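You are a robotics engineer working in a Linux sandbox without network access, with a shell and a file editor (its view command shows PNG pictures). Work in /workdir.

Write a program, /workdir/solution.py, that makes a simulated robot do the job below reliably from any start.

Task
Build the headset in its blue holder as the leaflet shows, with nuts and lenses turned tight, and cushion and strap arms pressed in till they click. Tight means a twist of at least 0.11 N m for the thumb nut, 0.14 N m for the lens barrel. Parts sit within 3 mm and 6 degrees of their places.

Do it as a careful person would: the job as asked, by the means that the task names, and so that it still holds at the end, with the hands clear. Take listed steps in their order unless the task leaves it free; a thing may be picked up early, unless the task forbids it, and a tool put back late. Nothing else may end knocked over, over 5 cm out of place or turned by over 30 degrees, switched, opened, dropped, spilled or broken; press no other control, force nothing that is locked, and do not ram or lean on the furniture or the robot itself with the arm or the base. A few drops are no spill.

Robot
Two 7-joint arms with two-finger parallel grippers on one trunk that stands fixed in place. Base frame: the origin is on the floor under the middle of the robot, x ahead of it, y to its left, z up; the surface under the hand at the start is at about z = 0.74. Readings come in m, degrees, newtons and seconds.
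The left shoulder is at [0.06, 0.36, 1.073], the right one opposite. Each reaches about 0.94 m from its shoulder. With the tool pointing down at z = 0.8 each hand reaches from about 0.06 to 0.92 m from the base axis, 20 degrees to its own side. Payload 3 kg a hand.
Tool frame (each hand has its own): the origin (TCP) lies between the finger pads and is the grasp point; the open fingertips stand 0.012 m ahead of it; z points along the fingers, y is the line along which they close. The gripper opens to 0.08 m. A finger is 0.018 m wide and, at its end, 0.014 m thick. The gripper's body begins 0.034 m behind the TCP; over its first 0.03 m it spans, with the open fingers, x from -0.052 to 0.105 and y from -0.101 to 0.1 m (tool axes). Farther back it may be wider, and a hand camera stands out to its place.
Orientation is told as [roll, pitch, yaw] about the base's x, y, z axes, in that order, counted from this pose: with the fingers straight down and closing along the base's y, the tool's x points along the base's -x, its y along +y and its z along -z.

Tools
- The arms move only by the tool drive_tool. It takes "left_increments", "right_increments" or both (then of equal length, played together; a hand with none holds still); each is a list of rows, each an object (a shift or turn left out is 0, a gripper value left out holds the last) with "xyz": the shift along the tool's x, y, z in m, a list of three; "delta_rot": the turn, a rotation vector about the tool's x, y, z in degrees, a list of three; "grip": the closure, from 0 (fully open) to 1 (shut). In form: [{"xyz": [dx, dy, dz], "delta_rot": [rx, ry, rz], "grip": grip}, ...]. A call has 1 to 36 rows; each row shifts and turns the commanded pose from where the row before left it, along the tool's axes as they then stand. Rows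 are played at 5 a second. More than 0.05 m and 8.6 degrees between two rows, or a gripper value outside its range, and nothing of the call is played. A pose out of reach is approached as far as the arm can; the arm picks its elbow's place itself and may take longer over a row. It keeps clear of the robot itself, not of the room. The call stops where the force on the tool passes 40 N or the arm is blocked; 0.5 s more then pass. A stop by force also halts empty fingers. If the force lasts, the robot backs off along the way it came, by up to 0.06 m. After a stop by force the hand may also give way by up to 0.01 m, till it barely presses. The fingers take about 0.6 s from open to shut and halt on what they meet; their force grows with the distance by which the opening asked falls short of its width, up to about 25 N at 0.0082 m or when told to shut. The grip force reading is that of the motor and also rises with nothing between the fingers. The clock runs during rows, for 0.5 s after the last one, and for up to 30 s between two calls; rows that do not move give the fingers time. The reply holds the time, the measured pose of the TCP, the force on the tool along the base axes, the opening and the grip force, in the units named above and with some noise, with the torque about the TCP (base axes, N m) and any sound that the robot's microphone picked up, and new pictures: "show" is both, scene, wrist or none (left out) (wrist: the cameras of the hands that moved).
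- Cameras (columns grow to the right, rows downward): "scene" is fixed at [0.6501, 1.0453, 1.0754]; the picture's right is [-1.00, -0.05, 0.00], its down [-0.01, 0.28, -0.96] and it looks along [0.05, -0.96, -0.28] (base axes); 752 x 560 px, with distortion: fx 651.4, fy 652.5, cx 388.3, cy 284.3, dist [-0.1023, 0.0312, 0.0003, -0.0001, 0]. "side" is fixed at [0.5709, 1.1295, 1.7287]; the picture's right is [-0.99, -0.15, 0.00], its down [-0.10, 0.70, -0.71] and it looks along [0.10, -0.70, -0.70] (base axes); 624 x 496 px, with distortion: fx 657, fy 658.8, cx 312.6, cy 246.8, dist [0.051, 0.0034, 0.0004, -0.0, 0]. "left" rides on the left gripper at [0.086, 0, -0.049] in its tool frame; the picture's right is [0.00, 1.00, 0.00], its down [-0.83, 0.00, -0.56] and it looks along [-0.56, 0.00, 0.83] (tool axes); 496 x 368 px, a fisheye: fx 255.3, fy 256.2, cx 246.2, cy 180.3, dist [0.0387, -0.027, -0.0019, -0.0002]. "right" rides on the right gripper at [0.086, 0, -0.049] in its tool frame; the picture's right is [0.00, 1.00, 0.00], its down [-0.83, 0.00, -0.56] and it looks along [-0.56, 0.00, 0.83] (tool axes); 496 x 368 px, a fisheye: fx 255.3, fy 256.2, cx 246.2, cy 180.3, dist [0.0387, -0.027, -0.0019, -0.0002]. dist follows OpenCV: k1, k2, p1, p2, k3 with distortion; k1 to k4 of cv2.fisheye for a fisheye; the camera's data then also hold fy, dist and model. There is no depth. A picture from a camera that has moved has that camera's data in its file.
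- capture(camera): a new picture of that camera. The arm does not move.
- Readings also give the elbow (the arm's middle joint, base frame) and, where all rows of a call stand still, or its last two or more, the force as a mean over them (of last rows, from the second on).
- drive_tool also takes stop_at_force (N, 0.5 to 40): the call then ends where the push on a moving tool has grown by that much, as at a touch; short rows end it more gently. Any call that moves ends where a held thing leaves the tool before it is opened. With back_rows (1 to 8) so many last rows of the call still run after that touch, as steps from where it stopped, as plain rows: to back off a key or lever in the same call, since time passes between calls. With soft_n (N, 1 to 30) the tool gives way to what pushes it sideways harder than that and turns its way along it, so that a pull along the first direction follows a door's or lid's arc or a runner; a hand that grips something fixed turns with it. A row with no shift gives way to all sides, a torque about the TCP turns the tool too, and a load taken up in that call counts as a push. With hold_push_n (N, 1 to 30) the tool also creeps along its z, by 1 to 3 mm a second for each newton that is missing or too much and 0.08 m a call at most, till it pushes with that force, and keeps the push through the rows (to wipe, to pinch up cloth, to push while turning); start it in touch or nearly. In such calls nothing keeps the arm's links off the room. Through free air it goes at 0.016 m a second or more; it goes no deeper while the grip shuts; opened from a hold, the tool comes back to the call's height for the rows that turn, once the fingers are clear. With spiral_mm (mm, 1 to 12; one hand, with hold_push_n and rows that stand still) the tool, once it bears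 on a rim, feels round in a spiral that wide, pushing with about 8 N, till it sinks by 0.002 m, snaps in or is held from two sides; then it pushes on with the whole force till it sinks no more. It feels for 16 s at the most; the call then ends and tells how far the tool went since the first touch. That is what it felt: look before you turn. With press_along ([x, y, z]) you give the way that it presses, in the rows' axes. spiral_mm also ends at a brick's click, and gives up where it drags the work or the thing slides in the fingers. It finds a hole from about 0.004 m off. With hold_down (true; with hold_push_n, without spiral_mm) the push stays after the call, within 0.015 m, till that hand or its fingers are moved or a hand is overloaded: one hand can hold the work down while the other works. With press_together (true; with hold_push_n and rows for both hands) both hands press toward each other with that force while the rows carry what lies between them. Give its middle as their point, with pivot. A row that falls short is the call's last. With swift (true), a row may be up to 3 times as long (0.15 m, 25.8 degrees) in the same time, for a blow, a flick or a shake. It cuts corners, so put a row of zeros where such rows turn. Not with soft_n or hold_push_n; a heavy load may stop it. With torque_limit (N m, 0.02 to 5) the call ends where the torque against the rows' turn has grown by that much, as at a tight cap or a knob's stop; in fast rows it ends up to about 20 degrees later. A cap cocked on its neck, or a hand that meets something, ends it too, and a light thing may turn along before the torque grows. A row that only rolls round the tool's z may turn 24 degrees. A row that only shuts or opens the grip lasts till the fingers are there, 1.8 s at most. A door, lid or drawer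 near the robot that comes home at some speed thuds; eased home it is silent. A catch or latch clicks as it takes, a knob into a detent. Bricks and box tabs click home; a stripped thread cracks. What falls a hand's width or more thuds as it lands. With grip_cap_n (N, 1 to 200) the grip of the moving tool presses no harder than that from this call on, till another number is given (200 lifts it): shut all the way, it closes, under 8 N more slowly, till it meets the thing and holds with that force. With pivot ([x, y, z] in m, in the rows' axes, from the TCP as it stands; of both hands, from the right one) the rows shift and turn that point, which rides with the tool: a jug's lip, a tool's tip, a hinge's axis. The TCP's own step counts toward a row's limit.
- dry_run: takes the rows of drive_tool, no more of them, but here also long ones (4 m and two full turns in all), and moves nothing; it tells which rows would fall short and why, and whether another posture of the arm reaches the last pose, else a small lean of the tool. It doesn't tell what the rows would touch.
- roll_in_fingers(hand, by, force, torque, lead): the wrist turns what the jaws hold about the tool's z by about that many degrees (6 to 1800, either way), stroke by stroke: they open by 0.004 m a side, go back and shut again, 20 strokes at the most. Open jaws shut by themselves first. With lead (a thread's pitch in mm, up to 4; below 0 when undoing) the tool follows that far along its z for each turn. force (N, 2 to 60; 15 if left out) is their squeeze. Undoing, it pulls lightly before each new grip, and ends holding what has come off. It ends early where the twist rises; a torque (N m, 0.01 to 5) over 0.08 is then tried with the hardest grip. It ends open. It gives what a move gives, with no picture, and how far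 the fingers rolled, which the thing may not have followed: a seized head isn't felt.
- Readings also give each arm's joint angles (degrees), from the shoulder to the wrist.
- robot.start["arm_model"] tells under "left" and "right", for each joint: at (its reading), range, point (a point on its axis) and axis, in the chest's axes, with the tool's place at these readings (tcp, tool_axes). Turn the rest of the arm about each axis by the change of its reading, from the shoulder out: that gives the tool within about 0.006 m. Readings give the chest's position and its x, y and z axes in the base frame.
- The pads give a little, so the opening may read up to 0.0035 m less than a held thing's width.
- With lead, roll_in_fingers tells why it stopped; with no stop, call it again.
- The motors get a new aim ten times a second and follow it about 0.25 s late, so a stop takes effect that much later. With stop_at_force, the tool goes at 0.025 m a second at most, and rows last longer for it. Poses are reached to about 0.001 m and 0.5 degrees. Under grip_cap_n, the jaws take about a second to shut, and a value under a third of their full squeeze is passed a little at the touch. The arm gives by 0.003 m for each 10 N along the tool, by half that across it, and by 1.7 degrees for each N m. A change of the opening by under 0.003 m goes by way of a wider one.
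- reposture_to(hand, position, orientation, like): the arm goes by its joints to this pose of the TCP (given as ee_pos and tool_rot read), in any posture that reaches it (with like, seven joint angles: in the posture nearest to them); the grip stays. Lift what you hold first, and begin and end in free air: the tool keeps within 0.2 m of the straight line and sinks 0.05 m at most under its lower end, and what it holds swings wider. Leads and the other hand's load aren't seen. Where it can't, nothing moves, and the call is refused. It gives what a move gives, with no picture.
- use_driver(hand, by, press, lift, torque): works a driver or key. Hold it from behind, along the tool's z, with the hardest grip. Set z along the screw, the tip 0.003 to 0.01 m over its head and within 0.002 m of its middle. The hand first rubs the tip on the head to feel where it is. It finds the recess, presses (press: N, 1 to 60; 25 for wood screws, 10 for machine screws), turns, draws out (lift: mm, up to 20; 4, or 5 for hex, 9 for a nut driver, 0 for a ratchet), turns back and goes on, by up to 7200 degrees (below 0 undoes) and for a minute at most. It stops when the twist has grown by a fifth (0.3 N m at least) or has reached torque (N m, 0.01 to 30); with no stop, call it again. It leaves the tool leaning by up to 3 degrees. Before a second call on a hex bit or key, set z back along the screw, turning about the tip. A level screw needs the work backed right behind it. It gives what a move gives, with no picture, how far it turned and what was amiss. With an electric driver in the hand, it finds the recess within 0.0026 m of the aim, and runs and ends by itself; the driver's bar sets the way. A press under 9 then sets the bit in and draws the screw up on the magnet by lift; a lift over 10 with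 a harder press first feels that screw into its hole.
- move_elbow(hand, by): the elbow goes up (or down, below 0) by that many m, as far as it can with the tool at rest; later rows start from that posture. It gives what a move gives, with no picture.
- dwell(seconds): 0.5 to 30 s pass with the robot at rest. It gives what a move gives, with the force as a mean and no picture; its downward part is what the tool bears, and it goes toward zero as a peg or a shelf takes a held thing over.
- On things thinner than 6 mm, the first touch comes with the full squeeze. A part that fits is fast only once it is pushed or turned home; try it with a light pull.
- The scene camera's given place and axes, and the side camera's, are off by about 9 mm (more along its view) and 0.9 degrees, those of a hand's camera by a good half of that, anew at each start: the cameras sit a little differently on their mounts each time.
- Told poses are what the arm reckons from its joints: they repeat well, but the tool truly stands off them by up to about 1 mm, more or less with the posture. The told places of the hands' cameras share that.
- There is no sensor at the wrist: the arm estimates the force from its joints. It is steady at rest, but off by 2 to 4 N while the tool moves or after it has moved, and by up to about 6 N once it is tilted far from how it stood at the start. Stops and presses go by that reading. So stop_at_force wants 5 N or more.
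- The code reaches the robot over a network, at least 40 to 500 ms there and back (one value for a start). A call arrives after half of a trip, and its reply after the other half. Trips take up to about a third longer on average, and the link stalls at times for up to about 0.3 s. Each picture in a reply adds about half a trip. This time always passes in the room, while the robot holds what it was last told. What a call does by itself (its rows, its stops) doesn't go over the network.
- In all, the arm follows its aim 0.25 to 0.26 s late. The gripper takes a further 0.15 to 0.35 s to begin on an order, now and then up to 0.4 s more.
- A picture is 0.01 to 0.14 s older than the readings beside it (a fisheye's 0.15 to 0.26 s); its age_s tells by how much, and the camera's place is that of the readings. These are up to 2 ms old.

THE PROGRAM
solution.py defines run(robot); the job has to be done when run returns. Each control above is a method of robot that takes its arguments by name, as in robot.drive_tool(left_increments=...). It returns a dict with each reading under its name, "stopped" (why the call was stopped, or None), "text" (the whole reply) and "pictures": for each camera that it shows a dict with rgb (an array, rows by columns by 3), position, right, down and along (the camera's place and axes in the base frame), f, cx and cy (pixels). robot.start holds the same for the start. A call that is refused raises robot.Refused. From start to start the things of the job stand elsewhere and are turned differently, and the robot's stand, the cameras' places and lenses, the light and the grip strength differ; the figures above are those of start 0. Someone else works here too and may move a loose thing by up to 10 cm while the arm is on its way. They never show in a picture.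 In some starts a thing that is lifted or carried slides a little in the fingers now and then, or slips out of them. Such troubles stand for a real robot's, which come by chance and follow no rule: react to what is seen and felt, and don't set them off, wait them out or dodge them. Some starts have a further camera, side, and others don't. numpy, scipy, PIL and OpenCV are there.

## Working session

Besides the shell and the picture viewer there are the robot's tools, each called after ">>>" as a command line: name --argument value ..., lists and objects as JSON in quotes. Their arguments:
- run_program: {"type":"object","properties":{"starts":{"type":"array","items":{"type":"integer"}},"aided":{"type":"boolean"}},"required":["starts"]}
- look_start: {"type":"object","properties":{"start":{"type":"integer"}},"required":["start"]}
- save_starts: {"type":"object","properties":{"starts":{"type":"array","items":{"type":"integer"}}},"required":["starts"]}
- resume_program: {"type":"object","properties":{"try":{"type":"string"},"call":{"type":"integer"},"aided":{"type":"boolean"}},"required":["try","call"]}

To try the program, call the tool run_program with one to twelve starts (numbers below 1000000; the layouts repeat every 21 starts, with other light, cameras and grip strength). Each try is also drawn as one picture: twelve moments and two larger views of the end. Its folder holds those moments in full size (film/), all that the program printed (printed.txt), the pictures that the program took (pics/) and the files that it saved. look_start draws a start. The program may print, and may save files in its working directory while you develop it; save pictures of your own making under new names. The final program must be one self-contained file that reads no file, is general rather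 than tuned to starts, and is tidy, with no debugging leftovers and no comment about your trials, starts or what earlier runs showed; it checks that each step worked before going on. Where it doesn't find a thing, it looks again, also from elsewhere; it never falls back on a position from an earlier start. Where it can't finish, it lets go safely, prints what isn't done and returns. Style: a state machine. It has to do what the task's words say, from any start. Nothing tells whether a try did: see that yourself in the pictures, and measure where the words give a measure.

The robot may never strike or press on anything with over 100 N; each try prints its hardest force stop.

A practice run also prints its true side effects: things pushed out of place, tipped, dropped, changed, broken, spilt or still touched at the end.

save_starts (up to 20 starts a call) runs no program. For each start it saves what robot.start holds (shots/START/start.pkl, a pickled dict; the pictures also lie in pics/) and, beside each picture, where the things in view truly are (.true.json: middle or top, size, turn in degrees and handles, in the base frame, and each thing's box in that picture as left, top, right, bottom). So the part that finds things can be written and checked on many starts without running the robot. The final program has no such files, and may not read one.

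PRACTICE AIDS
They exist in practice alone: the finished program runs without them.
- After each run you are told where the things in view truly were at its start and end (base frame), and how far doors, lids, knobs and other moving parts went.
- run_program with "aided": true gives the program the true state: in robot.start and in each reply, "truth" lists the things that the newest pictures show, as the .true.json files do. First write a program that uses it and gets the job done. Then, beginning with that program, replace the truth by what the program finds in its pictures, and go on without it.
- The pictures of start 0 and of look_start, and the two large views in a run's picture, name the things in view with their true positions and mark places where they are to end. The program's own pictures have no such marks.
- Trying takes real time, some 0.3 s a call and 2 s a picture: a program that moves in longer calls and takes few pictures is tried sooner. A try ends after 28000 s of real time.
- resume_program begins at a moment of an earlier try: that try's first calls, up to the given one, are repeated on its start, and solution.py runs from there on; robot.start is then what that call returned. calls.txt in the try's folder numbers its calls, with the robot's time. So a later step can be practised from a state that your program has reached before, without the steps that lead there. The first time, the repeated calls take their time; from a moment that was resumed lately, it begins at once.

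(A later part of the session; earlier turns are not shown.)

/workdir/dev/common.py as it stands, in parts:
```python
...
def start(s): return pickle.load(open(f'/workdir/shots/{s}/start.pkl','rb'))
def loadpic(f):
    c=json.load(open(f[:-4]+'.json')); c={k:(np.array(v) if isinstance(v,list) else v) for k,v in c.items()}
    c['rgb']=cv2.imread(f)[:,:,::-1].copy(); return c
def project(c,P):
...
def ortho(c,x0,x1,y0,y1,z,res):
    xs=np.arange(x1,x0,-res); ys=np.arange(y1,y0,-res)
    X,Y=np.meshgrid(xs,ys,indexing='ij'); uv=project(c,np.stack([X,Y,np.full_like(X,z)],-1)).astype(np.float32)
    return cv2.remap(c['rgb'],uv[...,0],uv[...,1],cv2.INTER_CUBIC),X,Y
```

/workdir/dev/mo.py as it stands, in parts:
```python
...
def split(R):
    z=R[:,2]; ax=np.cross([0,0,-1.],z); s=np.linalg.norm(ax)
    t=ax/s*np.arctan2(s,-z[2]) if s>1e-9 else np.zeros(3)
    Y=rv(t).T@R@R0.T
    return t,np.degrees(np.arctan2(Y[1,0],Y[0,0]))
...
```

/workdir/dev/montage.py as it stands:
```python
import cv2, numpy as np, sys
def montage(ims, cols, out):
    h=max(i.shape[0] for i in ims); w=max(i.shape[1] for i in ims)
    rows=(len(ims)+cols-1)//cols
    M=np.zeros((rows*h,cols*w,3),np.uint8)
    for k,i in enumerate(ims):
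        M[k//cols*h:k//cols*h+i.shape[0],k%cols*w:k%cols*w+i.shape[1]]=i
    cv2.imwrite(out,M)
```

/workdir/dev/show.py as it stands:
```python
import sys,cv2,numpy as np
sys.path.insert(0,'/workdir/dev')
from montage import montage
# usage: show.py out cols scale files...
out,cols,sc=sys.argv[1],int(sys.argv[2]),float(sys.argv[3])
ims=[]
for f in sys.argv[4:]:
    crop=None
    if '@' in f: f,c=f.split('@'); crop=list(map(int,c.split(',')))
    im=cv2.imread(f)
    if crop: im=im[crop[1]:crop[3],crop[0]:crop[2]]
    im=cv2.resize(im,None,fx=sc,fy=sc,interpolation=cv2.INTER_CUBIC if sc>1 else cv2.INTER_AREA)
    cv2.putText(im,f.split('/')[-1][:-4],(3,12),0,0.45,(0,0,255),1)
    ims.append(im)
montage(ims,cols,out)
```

```bash
cd /workdir; R=$(ls -d runs/* | tail -1); echo $R; ls $R/pics/*.png | xargs -n1 basename | tr '\n' ' '; sed 's/None//; s/F \[.*\] q/q/' $R/printed.txt | cut -c1-200 | head -30
```

```text
runs/005_start0
000_left.png 000_right.png 000_scene.png 000_side.png 002_left.png 004_left.png 005_left.png 007_left.png 008_left.png 010_left.png 011_left.png 013_left.png 016_left.png 017_left.png 019_left.png 020_left.png 024_left.png 026_left.png 028_left.png 029_left.png 033_left.png 035_left.png 037_left.png 038_left.png 042_left.png 044_left.png 046_left.png 047_left.png 049_left.png 052_left.png 054_left.png 055_left.png 057_left.png 059_left.png 061_left.png 062_left.png 063_left.png 066_left.png 069_right.png 072_right.png 074_right.png 076_right.png 077_right.png 080_right.png 082_right.png 083_right.png 084_right.png 086_right.png 089_right.png 091_right.png 092_right.png 093_right.png 095_right.png 097_right.png 100_right.png 101_right.png 102_right.png 103_right.png 106_right.png right [ 0.45 -0.4   1.05] err [ 0.2  0.2 -0.8] [ 0.1 -0.  -0.1]  t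 2.9 w 0.0799 q [7, -26, -12, 148, -6, 58, -1] rm 0.364 []
left [0.763  0.09   0.8842] err [-0.4  1.1 -0.1] [0. 0. 0.]  t 6.5 w 0.0799 q [16, 49, 8, 72, -7, 59, 24] rm 0.054 []
skip 0 15
left [0.7739 0.1126 0.881 ] err [0.8 0.4 0.5] [-0.08  0.06 -0.  ]  t 9.7 w 0.0799 q [15, 54, 3, 64, 7, 67, 64] rm 0.037 []
skip -50 10
left [0.7481 0.0507 0.8779] err [0.7 1.1 0.1] [-0.31 -0.04 -0.13]  t 15.6 w 0.0799 q [18, 55, 16, 63, -29, 70, -61] rm 0.037 []
left [0.7092 0.0516 0.8692] err [0.4 0.8 0.6] [-0.13  0.15  0.1 ]  t 18.8 w 0.0799 q [16, 42, 16, 91, -47, 48, -80] rm 0.119 []
left [0.678  0.09   0.8635] err [ 0.5  0.8 -0.4] [0.08 0.1  0.06]  t 21.9 w 0.0799 q [10, 33, 12, 111, -78, 16, -90] rm 0.219 []
left [0.7151 0.09   0.8779] err [0.7 0.3 0.2] [-0.  -0.1 -0.1]  t 24.1 w 0.0799 q [-4, 41, 30, 99, -42, 37, -130] rm 0.145 []
left [0.7536 0.0821 0.8842] err [ 1.1  0.5 -0. ] [-0.08  0.12 -0.  ]  t 28.1 w 0.0799 q [7, 50, 21, 73, -18, 60, -70] rm 0.060 []
left [0.7306 0.09   0.8821] err [0.8 0.5 0.7] [-0.   0.   0.2]  t 32.6 w 0.0799 q [24, 38, -2, 97, -9, 32, 30] rm 0.131 []
main board
left [0.7306 0.09   0.88  ] err [0.8 0.7 0. ] [-0.   0.   0.2]  t 34.0 w 0.0799 q [24, 38, -2, 97, -9, 32, 30] rm 0.131 []
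left [0.6995 0.337  0.8247] err [0.2 0.7 0.3] [ 0.1 -0.1  0. ]  t 37.0 w 0.0799 q [1, 35, 1, 107, -1, 38, 3] rm 0.166 []
left [0.7301 0.337  0.8052] err [-0.1  0.9  0.1] [0.  0.2 0. ]  t 39.4 w 0.0799 q [1, 58, 2, 65, 0, 82, 2] rm 0.039 []
left [0.671  0.3085 0.8247] err [0.2 1.  0.5] [0.1 0.  0.1]  t 43.9 w 0.0799 q [-13, 33, 18, 113, -17, 37, -74] rm 0.192 []
left [0.6065 0.337  0.8048] err [0.6 0.6 0.5] [-0.26  0.1   0.15]  t 48.7 w 0.0799 q [37, 40, -46, 134, -55, -30, -114] rm 0.328 []
left [0.6853 0.3762 0.8185] err [-0.2  1.6 -0. ] [ 0.09 -0.03  0.2 ]  t 58.3 w 0.0799 q [1, 36, -4, 106, 17, 43, 54] rm 0.165 []
screen carrier
left [0.6853 0.3762 0.88  ] err [-0.5  1.5  0.3] [ 0.09 -0.03  0.2 ]  t 59.9 w 0.0799 q [2, 29, -6, 107, 16, 49, 56] rm 0.167 []
left [0.8495 0.398  0.8277] err [0.5 1.9 0. ] [ 0.  -0.1  0. ]  t 63.3 w 0.0799 q [-4, 65, 2, 51, -2, 64, -2] rm 0.016 []
skip 0 25
left [0.821  0.3695 0.8277] err [0.3 1.8 0.6] [-0.1 -0.  -0. ]  t 67.3 w 0.0799 q [-12, 58, 16, 67, -16, 57, -84] rm 0.045 []
left [0.757  0.398  0.8029] err [0.2 1.4 0. ] [-0.  -0.2 -0.1]  t 71.8 w 0.0799 q [-21, 46, 12, 105, -58, 1, -138] rm 0.183 []
left [0.8353 0.4372 0.8215] err [-0.3  1.7  0.2] [ 0.15 -0.16 -0.08]  t 81.3 w 0.0799 q [-4, 68, -8, 47, 18, 71, 56] rm 0.010 []
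cooling fan
left [0.8353 0.4372 0.88  ] err [0.1 1.8 0.4] [ 0.25 -0.2  -0.08]  t 82.9 w 0.0799 q [-4, 63, -9, 47, 17, 75, 57] rm 0.011 []
left [0.7567 0.484  0.8054] err [0.5 1.3 0.6] [ 0.1 -0.1 -0.1]  t 86.4 w 0.0799 q [-8, 48, -2, 87, 2, 45, -11] rm 0.096 []
skip 0 25
left [0.72   0.4473 0.8054] err [0.2 1.6 0.4] [ 0.  -0.3  0.2]  t 90.3 w 0.0799 q [-22, 42, 15, 99, -16, 40, -88] rm 0.138 []
```

```bash
cd /workdir; P=runs/005_start0/pics; python3 dev/show.py v/a.png 3 1.3 $P/0{04,08,10,16,17,20,26,28,29}_left.png;  python3 dev/show.py v/b.png 4 1.5 $P/0{33,35,37,42,44,46,47,52,54,55,59,61}_left.png@90,10,400,280
```

```text
(no output)
```

View /workdir/v/a.png

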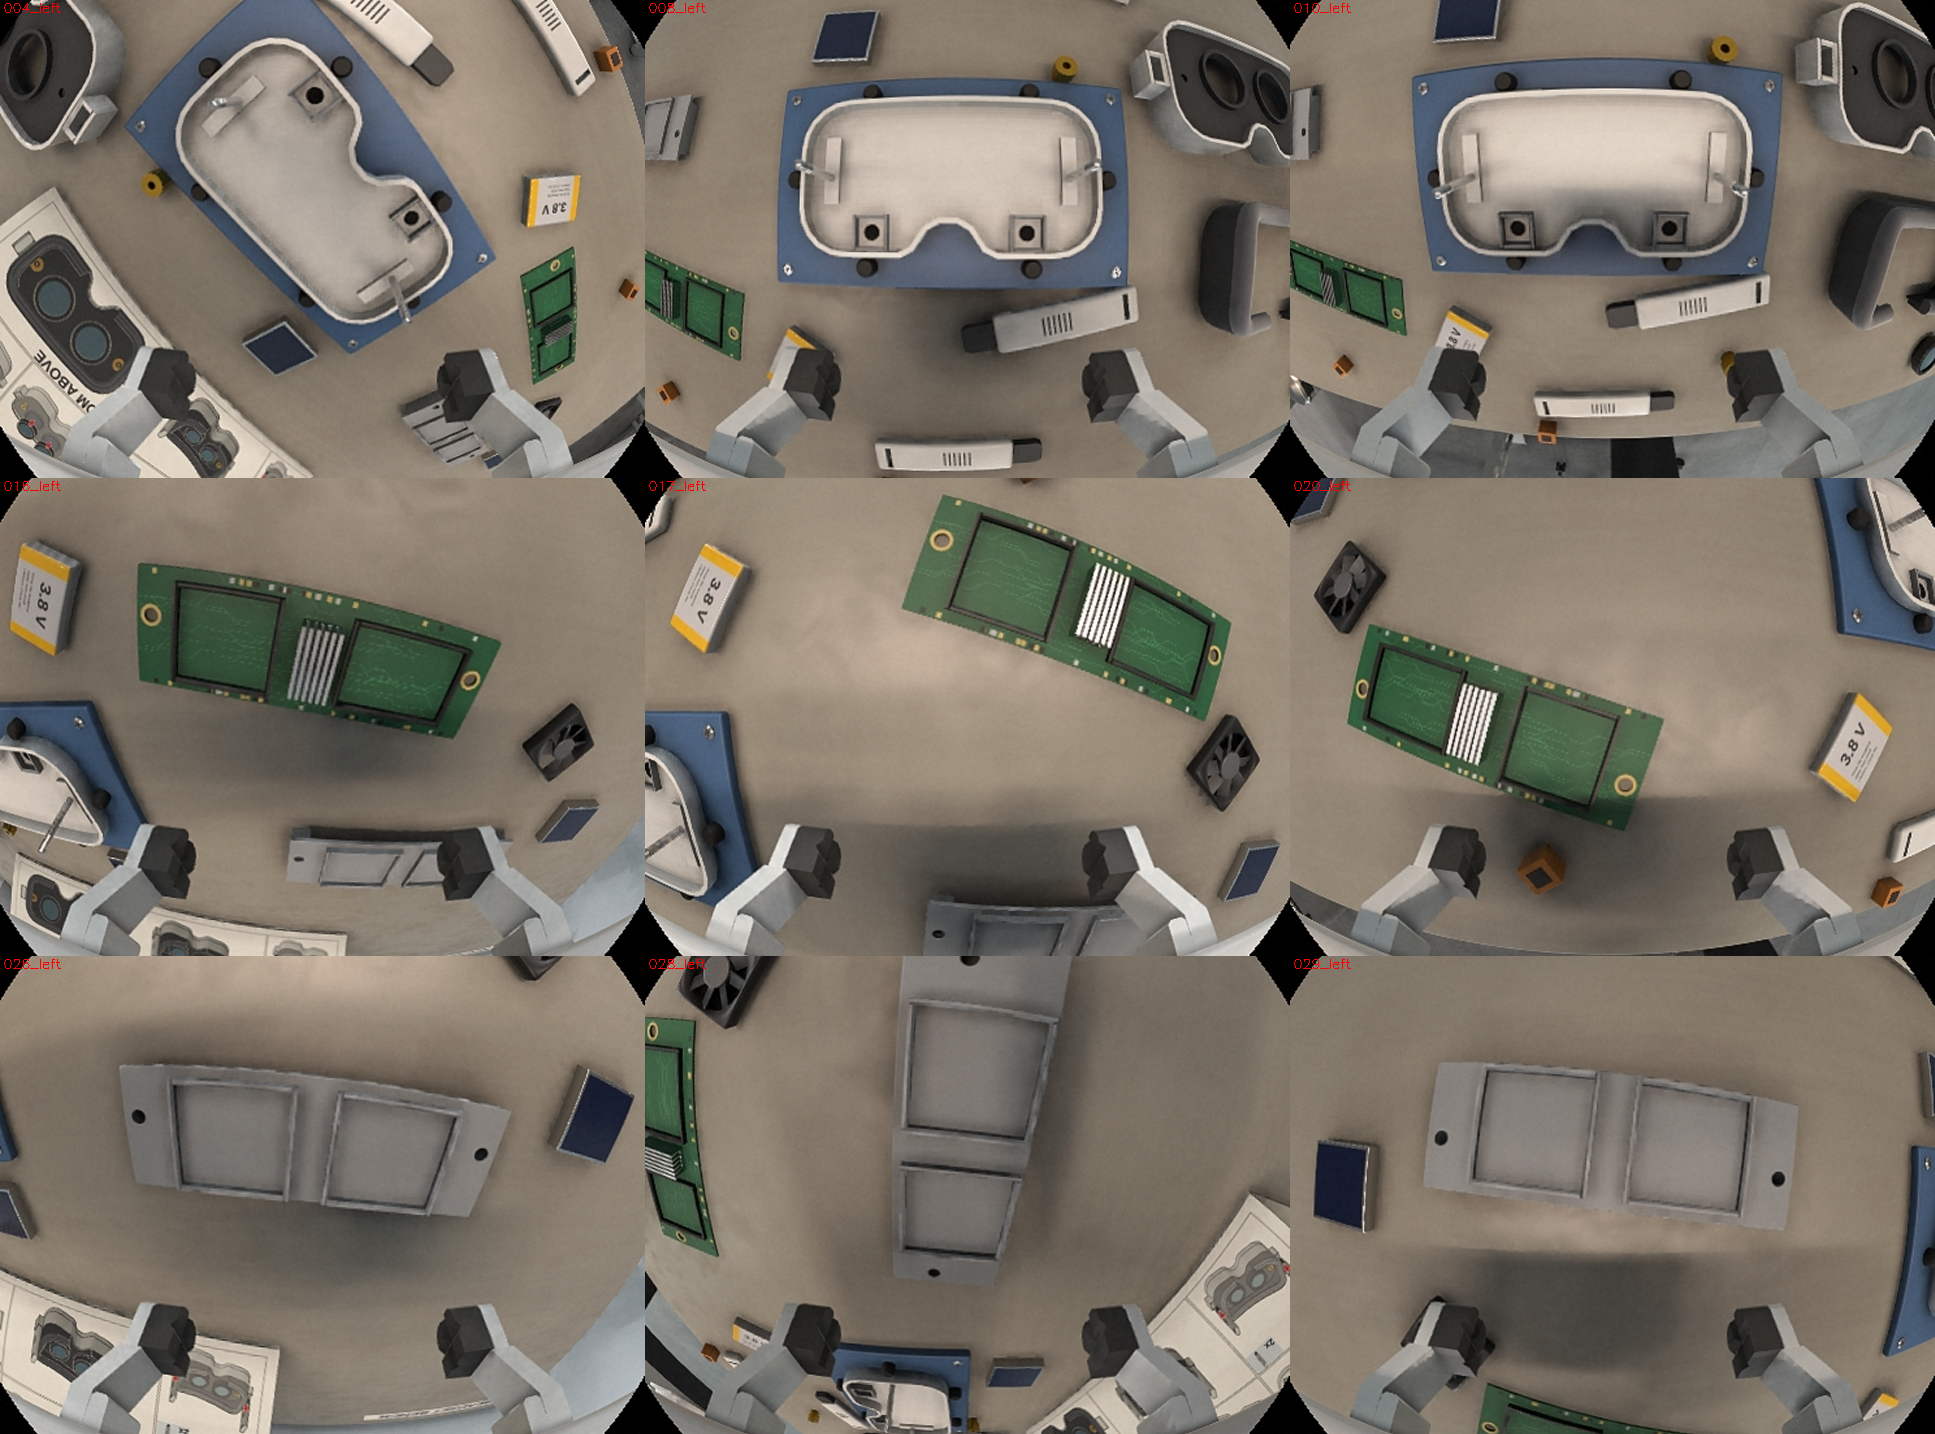

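View /workdir/v/b.png

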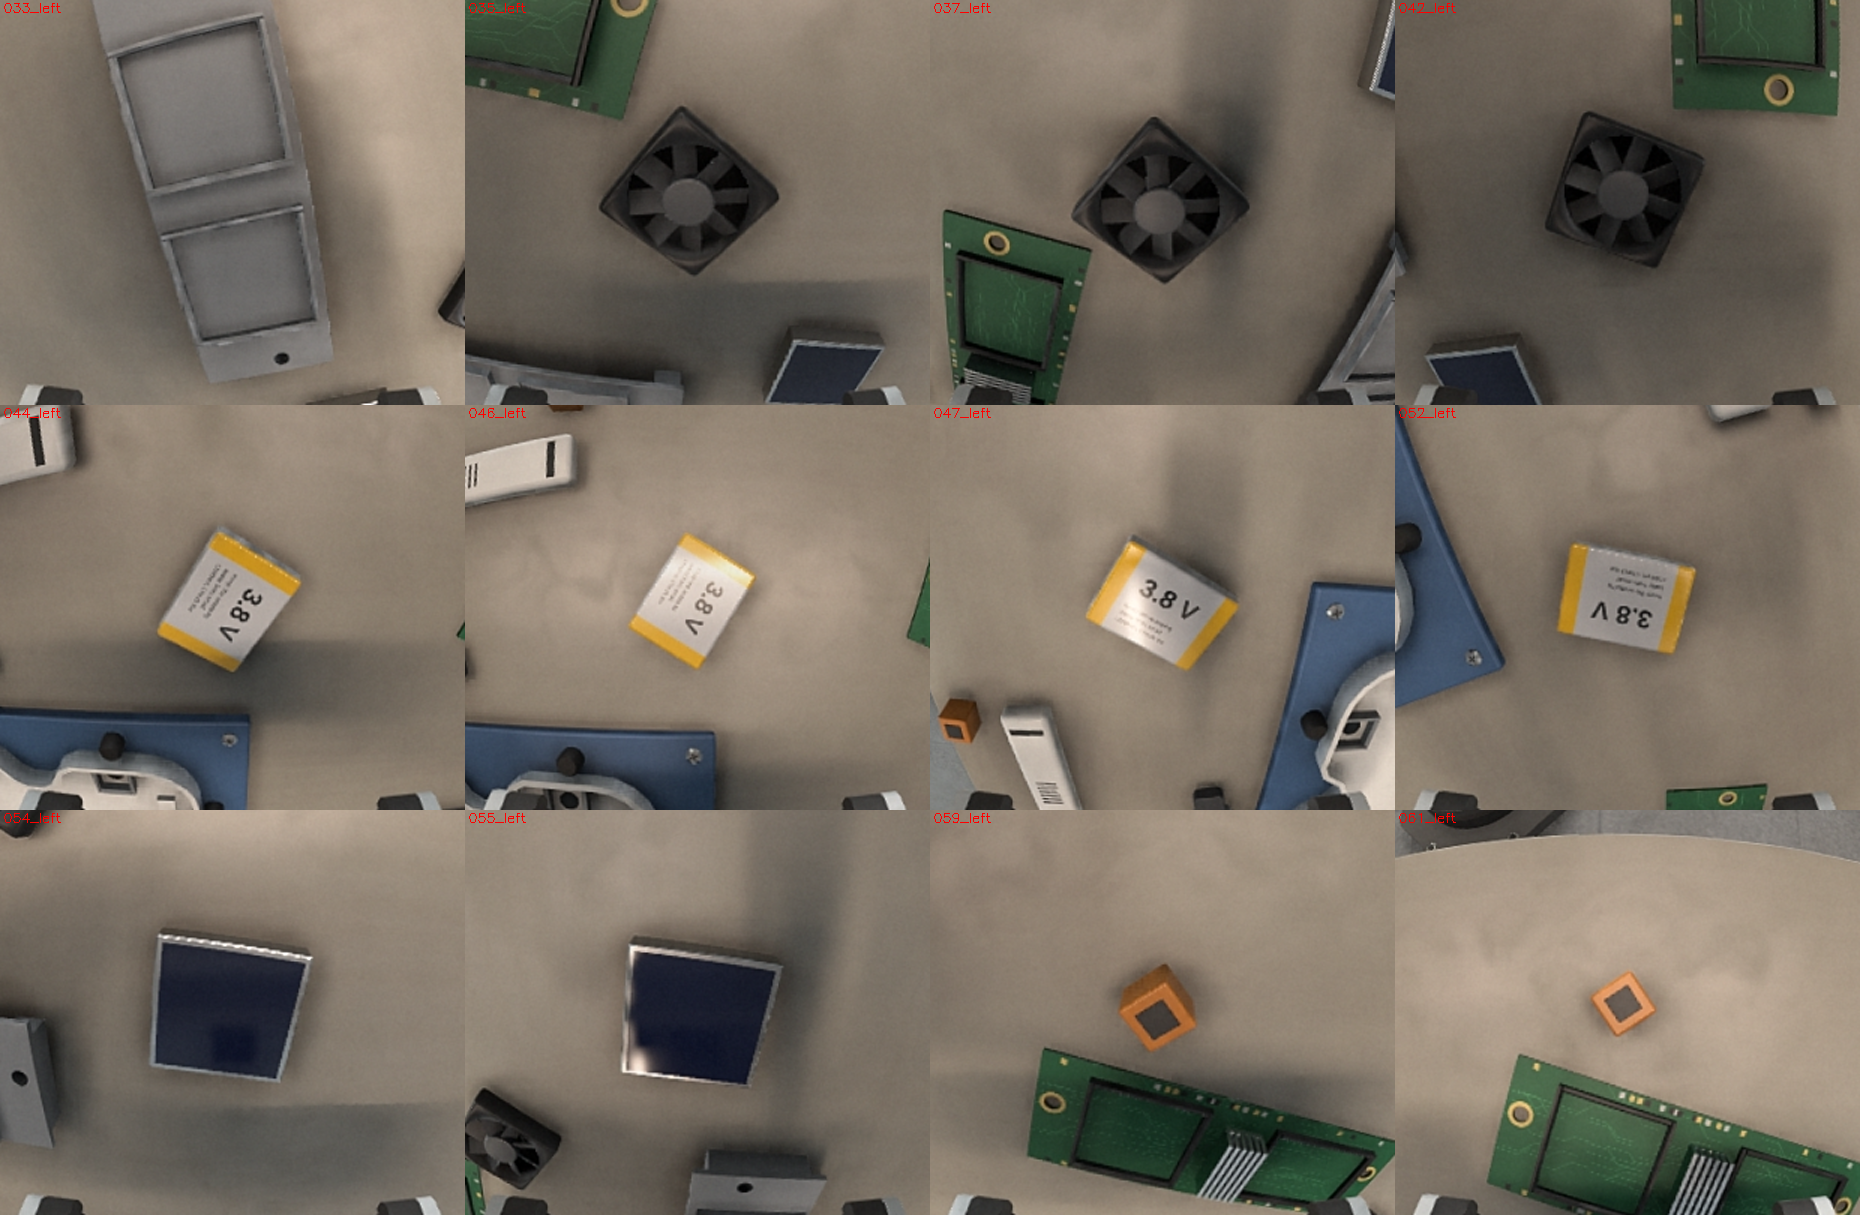

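```bash
cd /workdir; P=runs/005_start0/pics; ls $P/*right.png | xargs -n1 basename | tr '\n' ' '; grep -n "^[a-z]* [a-z]*$\|skip" runs/005_start0/printed.txt | tr '\n' ' '; python3 dev/show.py v/a.png 3 1.3 $P/0{80,82,83,84,86,89,91,92,93}_right.png
```

```text
000_right.png 069_right.png 072_right.png 074_right.png 076_right.png 077_right.png 080_right.png 082_right.png 083_right.png 084_right.png 086_right.png 089_right.png 091_right.png 092_right.png 093_right.png 095_right.png 097_right.png 100_right.png 101_right.png 102_right.png 103_right.png 106_right.png 3:skip 0 15 5:skip -50 10 12:main board 19:screen carrier 22:skip 0 25 26:cooling fan 29:skip 0 25 33:flat battery 40:eye screen 43:skip 0 25 46:skip 70 10 47:camera module 55:skip 0 0 56:skip 60 10 57:skip 110 15 59:visor housing 61:skip 0 0 62:skip 0 25 63:skip 90 0 65:skip -70 10 66:face cushion 69:skip 0 25 73:lens barrel 80:thumb nut 87:strap arm 
```

View /workdir/v/a.png

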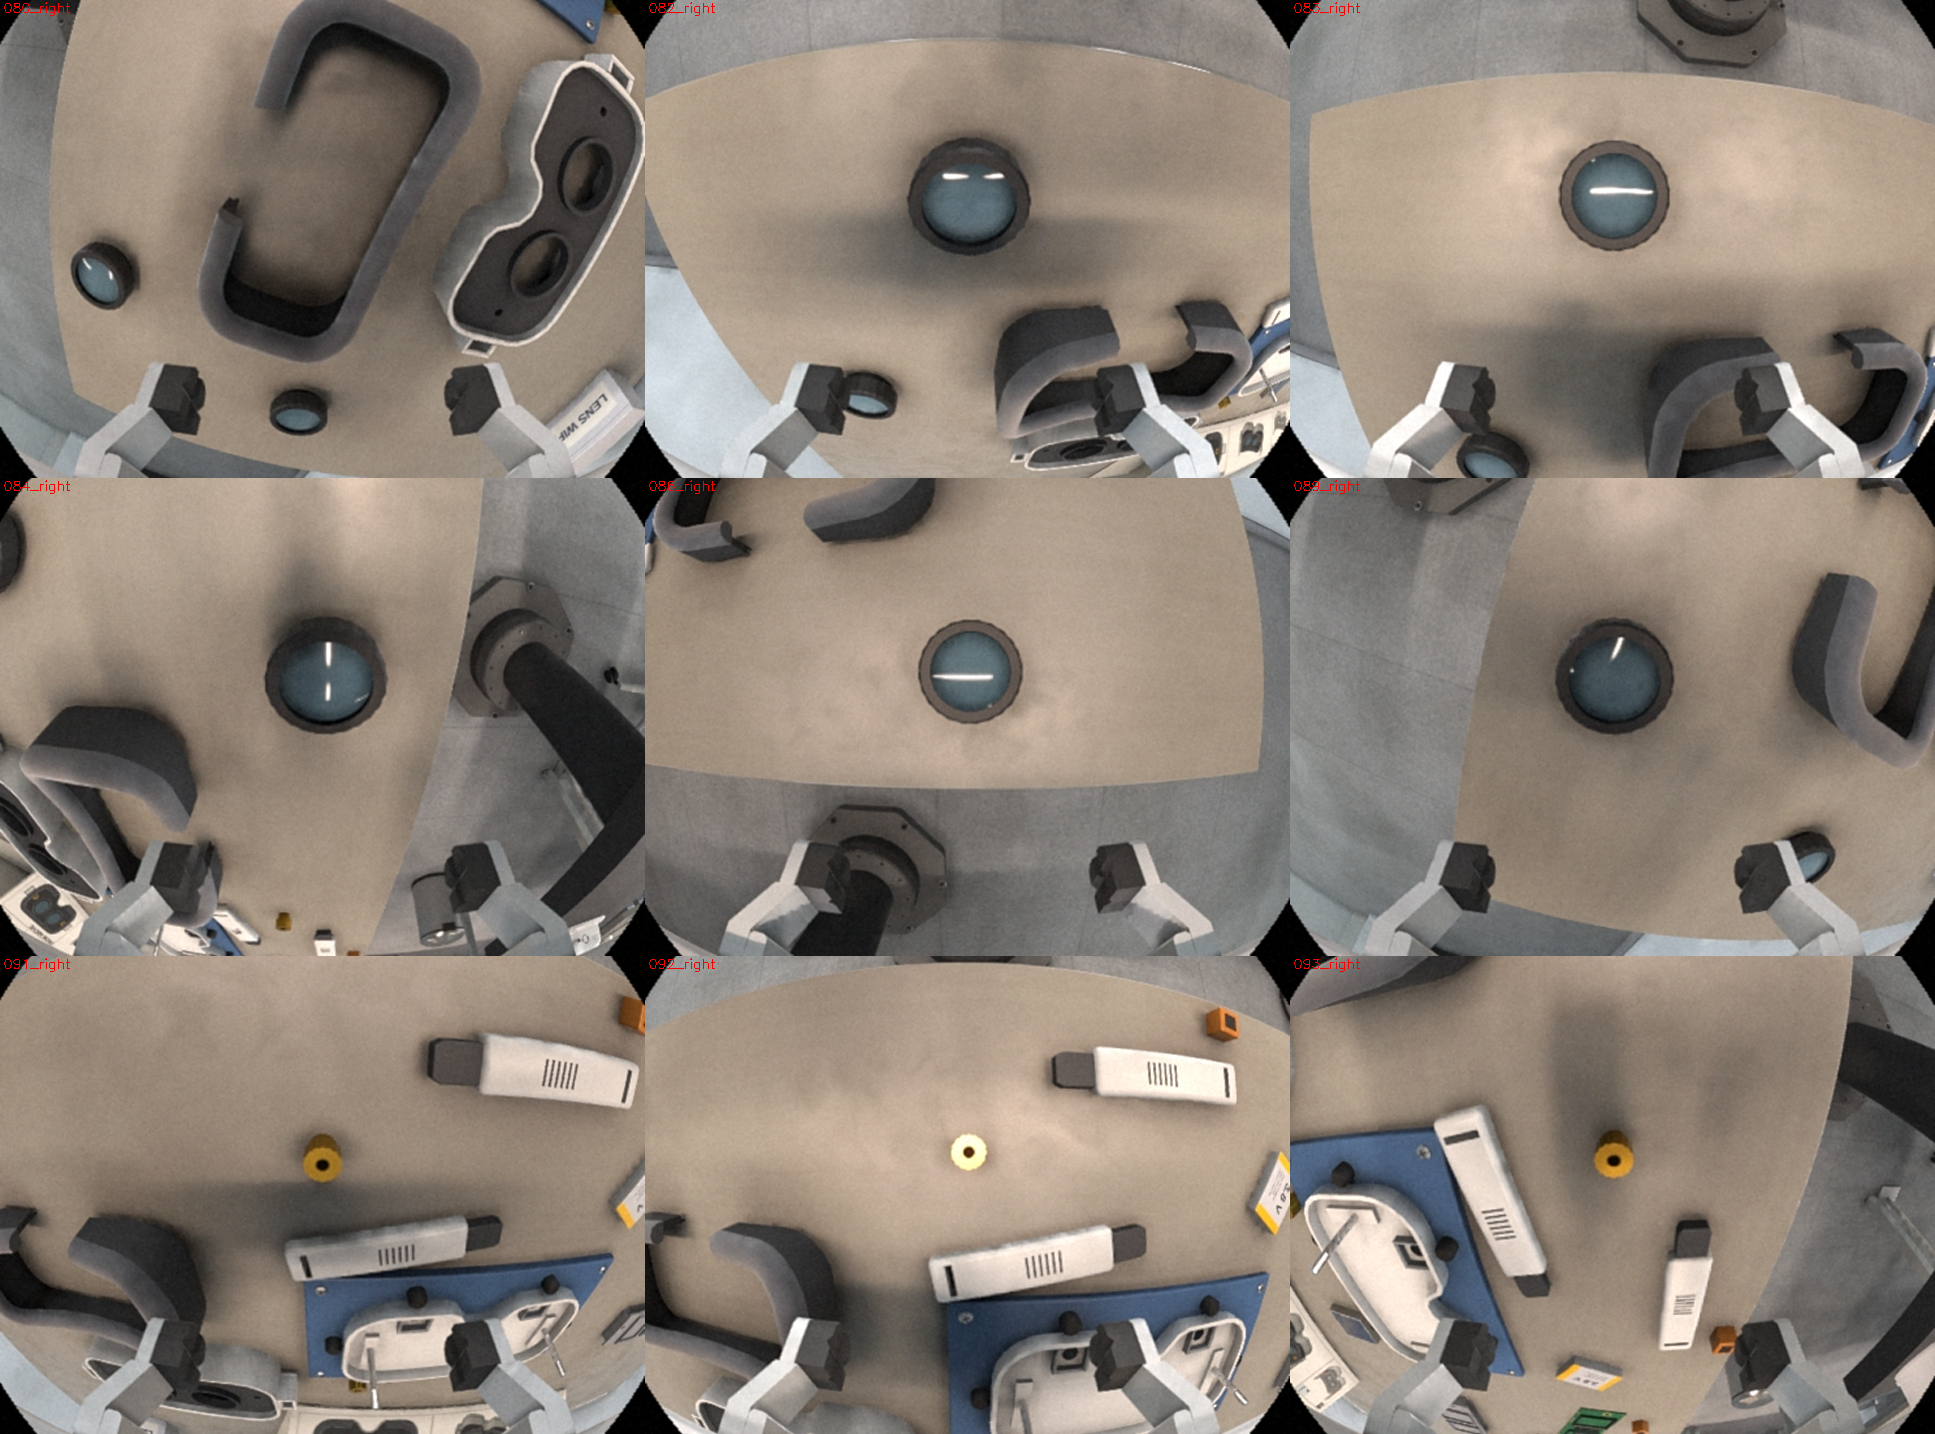

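```bash
cd /workdir; python3 -c "
import sys; sys.path.insert(0,'dev')
from common import *; from mo import *
np.set_printoptions(suppress=True,linewidth=200)
for s in [0,1,2,3,21,22]:
    st=start(s)
    for h in ['left','right']:
        c=st['pictures'][h]; R=rpy(st[h+'_tool_rot']); p=np.array(st[h+'_ee_pos'])
        print(s,h,np.round(R.T@(c['position']-p),4),np.round(R.T@c['along'],3),np.round(R.T@c['right'],3),c['f'],c['fy'],c['cx'],c['cy'],c['dist'],c['rgb'].shape)
"; python3 dev/show.py v/a.png 4 1 shots/{1,2,3,4,5,6,7,8}/pics/000_left.png shots/{21,22,23,24}/pics/000_right.png
```

```text
0 left [ 0.0857 -0.     -0.0482] [-0.563  0.001  0.827] [ 0.002  1.    -0.   ] 255.3 256.2 246.2 180.3 [ 0.0387 -0.027  -0.0019 -0.0002] (368, 496, 3)
0 right [ 0.0864 -0.0012 -0.0495] [-0.562  0.001  0.827] [ 0.001  1.    -0.001] 255.3 256.2 246.2 180.3 [ 0.0387 -0.027  -0.0019 -0.0002] (368, 496, 3)
1 left [ 0.0858  0.     -0.0484] [-0.563 -0.001  0.827] [-0.001  1.     0.001] 255.3 256.2 246.2 180.3 [ 0.0387 -0.027  -0.0019 -0.0002] (368, 496, 3)
1 right [ 0.0869  0.0007 -0.0496] [-0.563 -0.001  0.827] [-0.001  1.     0.   ] 255.3 256.2 246.2 180.3 [ 0.0387 -0.027  -0.0019 -0.0002] (368, 496, 3)
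2 left [ 0.0858  0.0004 -0.0484] [-0.563 -0.001  0.827] [-0.001  1.     0.001] 255.3 256.2 246.2 180.3 [ 0.0387 -0.027  -0.0019 -0.0002] (368, 496, 3)
2 right [ 0.085  -0.0004 -0.0497] [-0.563 -0.     0.827] [-0.001  1.     0.   ] 255.3 256.2 246.2 180.3 [ 0.0387 -0.027  -0.0019 -0.0002] (368, 496, 3)
3 left [ 0.0858  0.0002 -0.0483] [-0.562  0.001  0.827] [ 0.     1.    -0.001] 255.3 256.2 246.2 180.3 [ 0.0387 -0.027  -0.0019 -0.0002] (368, 496, 3)
3 right [ 0.0852 -0.001  -0.0495] [-0.562  0.     0.827] [-0.001  1.    -0.001] 255.3 256.2 246.2 180.3 [ 0.0387 -0.027  -0.0019 -0.0002] (368, 496, 3)
21 left [ 0.0864 -0.0001 -0.0485] [-0.562  0.001  0.827] [ 0.001  1.    -0.001] 255.3 256.2 246.2 180.3 [ 0.0387 -0.027  -0.0019 -0.0002] (368, 496, 3)
21 right [ 0.0863  0.0007 -0.0497] [-0.562  0.     0.827] [0.001 1.    0.   ] 255.3 256.2 246.2 180.3 [ 0.0387 -0.027  -0.0019 -0.0002] (368, 496, 3)
22 left [ 0.0856 -0.0002 -0.0483] [-0.563  0.001  0.826] [ 0.001  1.    -0.001] 255.3 256.2 246.2 180.3 [ 0.0387 -0.027  -0.0019 -0.0002] (368, 496, 3)
22 right [ 0.0868 -0.0003 -0.0494] [-0.563  0.001  0.826] [-0.     1.    -0.001] 255.3 256.2 246.2 180.3 [ 0.0387 -0.027  -0.0019 -0.0002] (368, 496, 3)
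```

View /workdir/v/a.png

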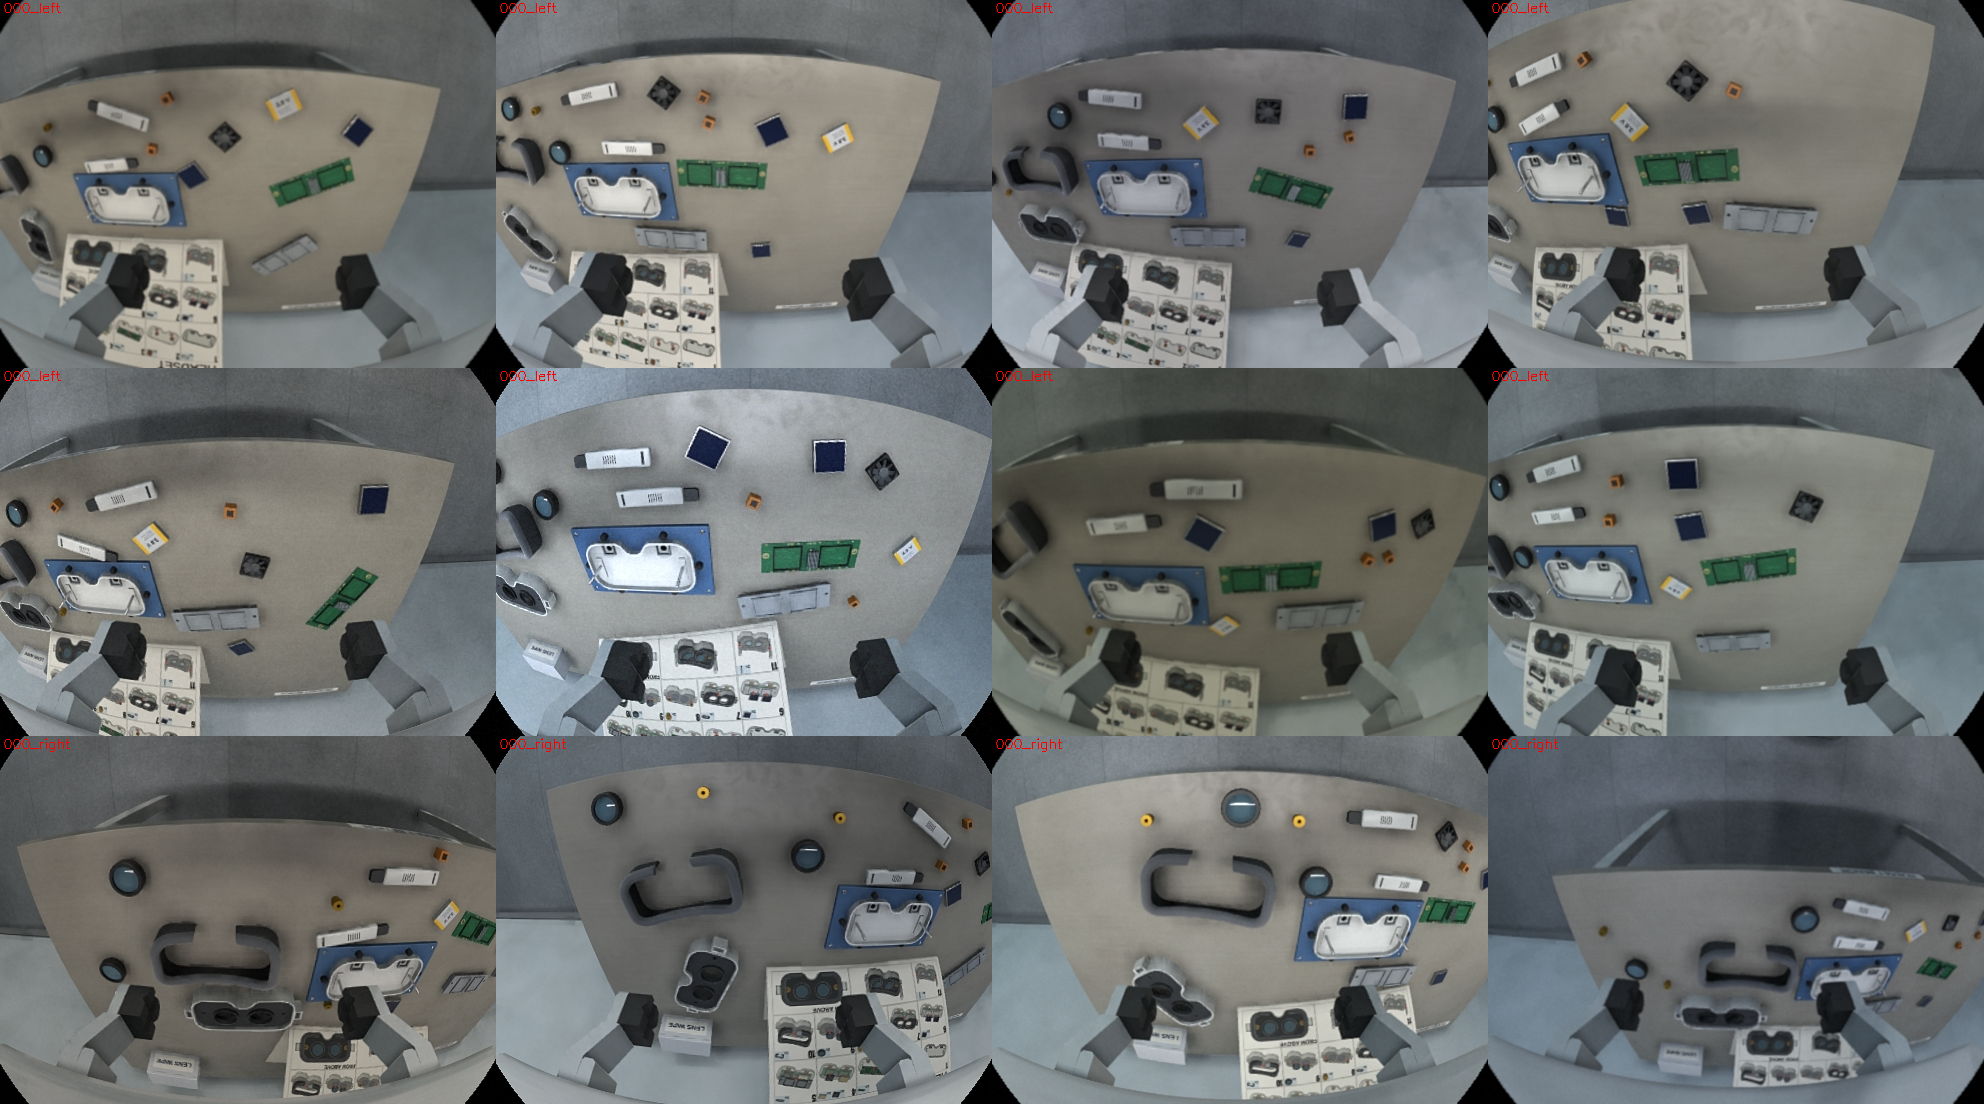

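```bash
cd /workdir; cat > dev/t1.py <<'E'
import sys,re; sys.path.insert(0,'dev')
from common import *; from mo import *
np.set_printoptions(suppress=True,linewidth=200)
L=[l for l in open('runs/005_start0/printed.txt') if 'err' in l]
P=[]
for l in L:
    a=re.findall(r'\[([^\]]*)\]',l); P.append((l.split()[0],np.fromstring(a[0],sep=' ')+np.fromstring(a[1],sep=' ')/1e3))
for f in sorted(glob.glob('runs/005_start0/pics/*t.png'))[2::4]:
    c=loadpic(f); h='left' if 'left' in f else 'right'
    Rc=np.stack([c['right'],c['down'],c['along']],1)
    M=np.stack([[0,1,0],[-.8267,0,-.5626],[-.5626,0,.8267]],1)
    R=Rc@M.T; p=c['position']-R@CAM
    q=min((q for hh,q in P if hh==h),key=lambda q:np.linalg.norm(q-p))
    print(f[-13:],np.round((p-q)*1e3,1),np.round(R.T@(p-q)*1e3,1),c['age_s'])
E
python3 dev/t1.py
```

```text
/002_left.png [ 0.6 -0.  -0.8] [-0.6 -0.   0.8] 0.175
/008_left.png [ 0.5 -0.  -0.7] [0.1 0.  0.8] 0.191
/016_left.png [ 0.5 -0.  -0.5] [-0.5 -0.   0.5] 0.179
/024_left.png [ 0.   0.2 -0.7] [-0.4  0.1  0.7] 0.189
/033_left.png [-0.   0.1 -0.7] [-0.2  0.   0.7] 0.2
/042_left.png [ 0.3 -0.1 -0.5] [-0.1 -0.3  0.5] 0.181
/049_left.png [ 0.3  0.2 -0.5] [-0.  -0.2  0.6] 0.183
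/057_left.png [ 0.2 -0.1 -0.8] [-0.2  0.1  0.8] 0.176
/063_left.png [ 0.3  0.2 -0.6] [-0.1 -0.2  0.6] 0.188
074_right.png [-0.4 -1.2  0.3] [ 0.4 -1.2 -0.4] 0.197
082_right.png [-0.3 -1.   0.4] [ 0.3 -0.9 -0.4] 0.179
089_right.png [-0.5 -1.2  0.5] [-0.8 -0.9 -0.7] 0.204
095_right.png [-0.2 -0.9  0.5] [ 0.1  0.9 -0.5] 0.206
102_right.png [-0.5 -1.1  0.4] [ 1.1  0.5 -0.4] 0.199
```

```bash
cd /workdir; cat >> dev/common.py <<'E'
from scipy.spatial.transform import Rotation as Rot
def rays(c,uv):
    x=(uv[...,0]-c['cx'])/c['f']; y=(uv[...,1]-c['cy'])/c['fy']; td=np.hypot(x,y); th=td.copy(); d=c['dist']
    for _ in range(8):
        t2=th*th; th=td/(1+t2*(d[0]+t2*(d[1]+t2*(d[2]+t2*d[3]))))
    s=np.sin(th)/np.maximum(td,1e-12)
    return np.stack([x*s,y*s,np.cos(th)],-1)
def corrected(c,x):
    R=np.stack([c['right'],c['down'],c['along']],1); u,_,vt=np.linalg.svd(R); R=u@vt
    R2=R@Rot.from_rotvec(x[3:6]).as_matrix()
    return dict(c,position=c['position']+R@x[:3],right=R2[:,0],down=R2[:,1],along=R2[:,2])
def Rc(c): return np.stack([c['right'],c['down'],c['along']],1)
E
cat > dev/siftcal.py <<'E'
import sys; sys.path.insert(0,'/workdir/dev')
from common import *
from scipy.optimize import least_squares
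np.set_printoptions(suppress=True,linewidth=200,precision=3)
def calib(files):
    C=[loadpic(f) for f in files]; sift=cv2.SIFT_create(contrastThreshold=0.02); F=[]
    res=0.0007
    for c in C:
        a=c['along'].copy(); t=(0.75-c['position'][2])/a[2]; m=c['position']+a*t*0.8
        im,X,Y=ortho(c,m[0]-.2,m[0]+.2,m[1]-.2,m[1]+.2,0.75,res)
        k,d=sift.detectAndCompute(cv2.cvtColor(im,cv2.COLOR_RGB2GRAY),None)
        p=np.array([q.pt for q in k])-0.25; P=np.stack([X[0,0]-p[:,1]*res,Y[0,0]-p[:,0]*res,np.full(len(p),.75)],1)
        uv=project(c,P); ok=(uv[:,0]>5)&(uv[:,0]<490)&(uv[:,1]>5)&(uv[:,1]<260)&(np.array([q.size for q in k])<14)
        F.append((rays(c,uv[ok]),d[ok],P[ok],np.array([q.angle for q in k])[ok]))
    M=[]
    for i in range(len(C)):
        for j in range(i):
            if len(F[i][1])<3 or len(F[j][1])<3: continue
            for a,b in cv2.BFMatcher().knnMatch(F[i][1],F[j][1],k=2):
                if a.distance<0.75*b.distance and np.linalg.norm(F[i][2][a.queryIdx]-F[j][2][a.trainIdx])<0.04 and abs((F[i][3][a.queryIdx]-F[j][3][a.trainIdx]+180)%360-180)<20:
                    M.append([i,j,*F[i][0][a.queryIdx],*F[j][0][a.trainIdx]])
    M=np.array(M); I,J=M[:,0].astype(int),M[:,1].astype(int)
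    def r(x):
        D=[corrected(c,x) for c in C]; R=np.array([Rc(c) for c in D]); p=np.array([c['position'] for c in D])
        a=np.einsum('nij,nj->ni',R[I],M[:,2:5]); b=np.einsum('nij,nj->ni',R[J],M[:,5:8]); t=p[I]-p[J]
        na=np.cross(t,a); nb=np.cross(t,b)
        return 255*np.sum(na*b,1)/np.sqrt(np.sum(na**2,1)+np.sum(nb**2,1))
    x=np.zeros(6)
    for s in [5,1.5,0.4]: x=least_squares(r,x,loss='cauchy',f_scale=s,x_scale=[.001]*3+[.005]*3).x
    print(len(M),x[:3]*1e3,np.degrees(x[3:]),np.median(abs(r(x))))
    return x
if __name__=='__main__':
    run=sys.argv[1]; o={}
    for h in ['left','right']:
        fs=sorted(glob.glob(f'{run}/pics/*_{h}.png'))
        if len(fs)>3: o[h]=calib(fs); calib(fs[::2]); calib(fs[1::2])
    pickle.dump(o,open(run+'/cal.pkl','wb'))
E
python3 dev/siftcal.py runs/005_start0
```

```text
4636 [ 1.11  -3.575  2.063] [ 0.046  0.16  -0.212] 0.23761205077775774
1043 [ 1.219 -3.7    2.16 ] [ 0.008  0.134 -0.18 ] 0.25154513300991627
1102 [ 1.026 -3.517  1.849] [ 0.039  0.193 -0.239] 0.20024783734017565
1085 [-1.159 -8.467  2.294] [ 0.042 -0.359 -0.238] 0.33507808778055953
242 [-1.358 -9.48   2.915] [-0.252 -0.294 -0.396] 0.37650672572013044
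245 [-0.893 -8.153  2.363] [ 0.12  -0.426 -0.237] 0.2508920836039166
```

```bash
cd /workdir; cat > dev/meas.py <<'E'
import sys; sys.path.insert(0,'/workdir/dev')
from common import *
from montage import montage
np.set_printoptions(suppress=True,linewidth=200,precision=2)
def pics(run,names):
    cal=pickle.load(open(f'/workdir/runs/{run}/cal.pkl','rb')); o=[]
    for n in names:
        f=glob.glob(f'/workdir/runs/{run}/pics/{n:03d}_*t.png')[0]; o.append(corrected(loadpic(f),cal['left' if 'left' in f else 'right']))
    return o
def plane(c,o,ax,ay,W,H,res):
    u=np.arange(-W/2,W/2+1e-9,res); v=np.arange(H/2,-H/2-1e-9,-res); U,V=np.meshgrid(u,v)
    P=np.array(o)+(U[...,None]*np.array(ax)+V[...,None]*np.array(ay))/1e3
    uv=project(c,P).astype(np.float32); return cv2.remap(c['rgb'],uv[...,0],uv[...,1],cv2.INTER_CUBIC)
def top(c,xy,yaw,z,W,H,res):
    a=np.radians(yaw); return plane(c,[xy[0],xy[1],z],[np.cos(a),np.sin(a),0],[-np.sin(a),np.cos(a),0],W,H,res)
def grid(im,W,H,res,label='',step=10,gamma=1):
    im=np.ascontiguousarray((255*(im[:,:,::-1]/255.)**gamma).astype(np.uint8))
    for u in np.arange(-(W//2//step)*step,W/2+1,step):
        for v in np.arange(-(H//2//step)*step,H/2+1,step):
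            x,y=int(round((u+W/2)/res)),int(round((H/2-v)/res)); cv2.circle(im,(x,y),2 if u==0 or v==0 else 1,(0,0,255),-1)
            if v==0: cv2.putText(im,str(int(u)),(x-8,im.shape[0]-3),0,.35,(0,255,255),1)
            if u==0: cv2.putText(im,str(int(v)),(1,y+4),0,.35,(0,255,255),1)
    cv2.putText(im,label,(25,12),0,.45,(0,255,0),1); return im
def sweep(C,xy,yaw,W,H,zs):
    for z in zs:
        G=[]
        for c in C:
            g=cv2.cvtColor(top(c,xy,yaw,z,W,H,.25),cv2.COLOR_RGB2GRAY).astype(np.float32); g=cv2.GaussianBlur(g,(0,0),1.5)-cv2.GaussianBlur(g,(0,0),5); G.append(g/np.linalg.norm(g))
        yield float(np.linalg.norm(np.mean(G,0)))
def height(C,xy,yaw,u,v,W,H,z0=0.738,z1=0.82):
    a=np.radians(yaw); p=np.array(xy)+np.array([u*np.cos(a)-v*np.sin(a),u*np.sin(a)+v*np.cos(a)])/1e3
    zs=np.arange(z0,z1,0.00025); s=np.array(list(sweep(C,p,yaw,W,H,zs))); k=s.argmax(); return round((zs[k]-0.74)*1e3,2),round(s[k],2)
E
python3 -c "
import sys; sys.path.insert(0,'dev')
from meas import *
C=pics('005_start0',[2,4,5,7,8,10,11,13])
xy=(0.7565,0.098); yaw=-90
ims=[grid(top(C[4],xy,yaw,z,250,150,.25),250,150,.25,str(z)) for z in (0.746,0.764)]
montage(ims,1,'v/a.png')
"
```

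```text
(no output)
```

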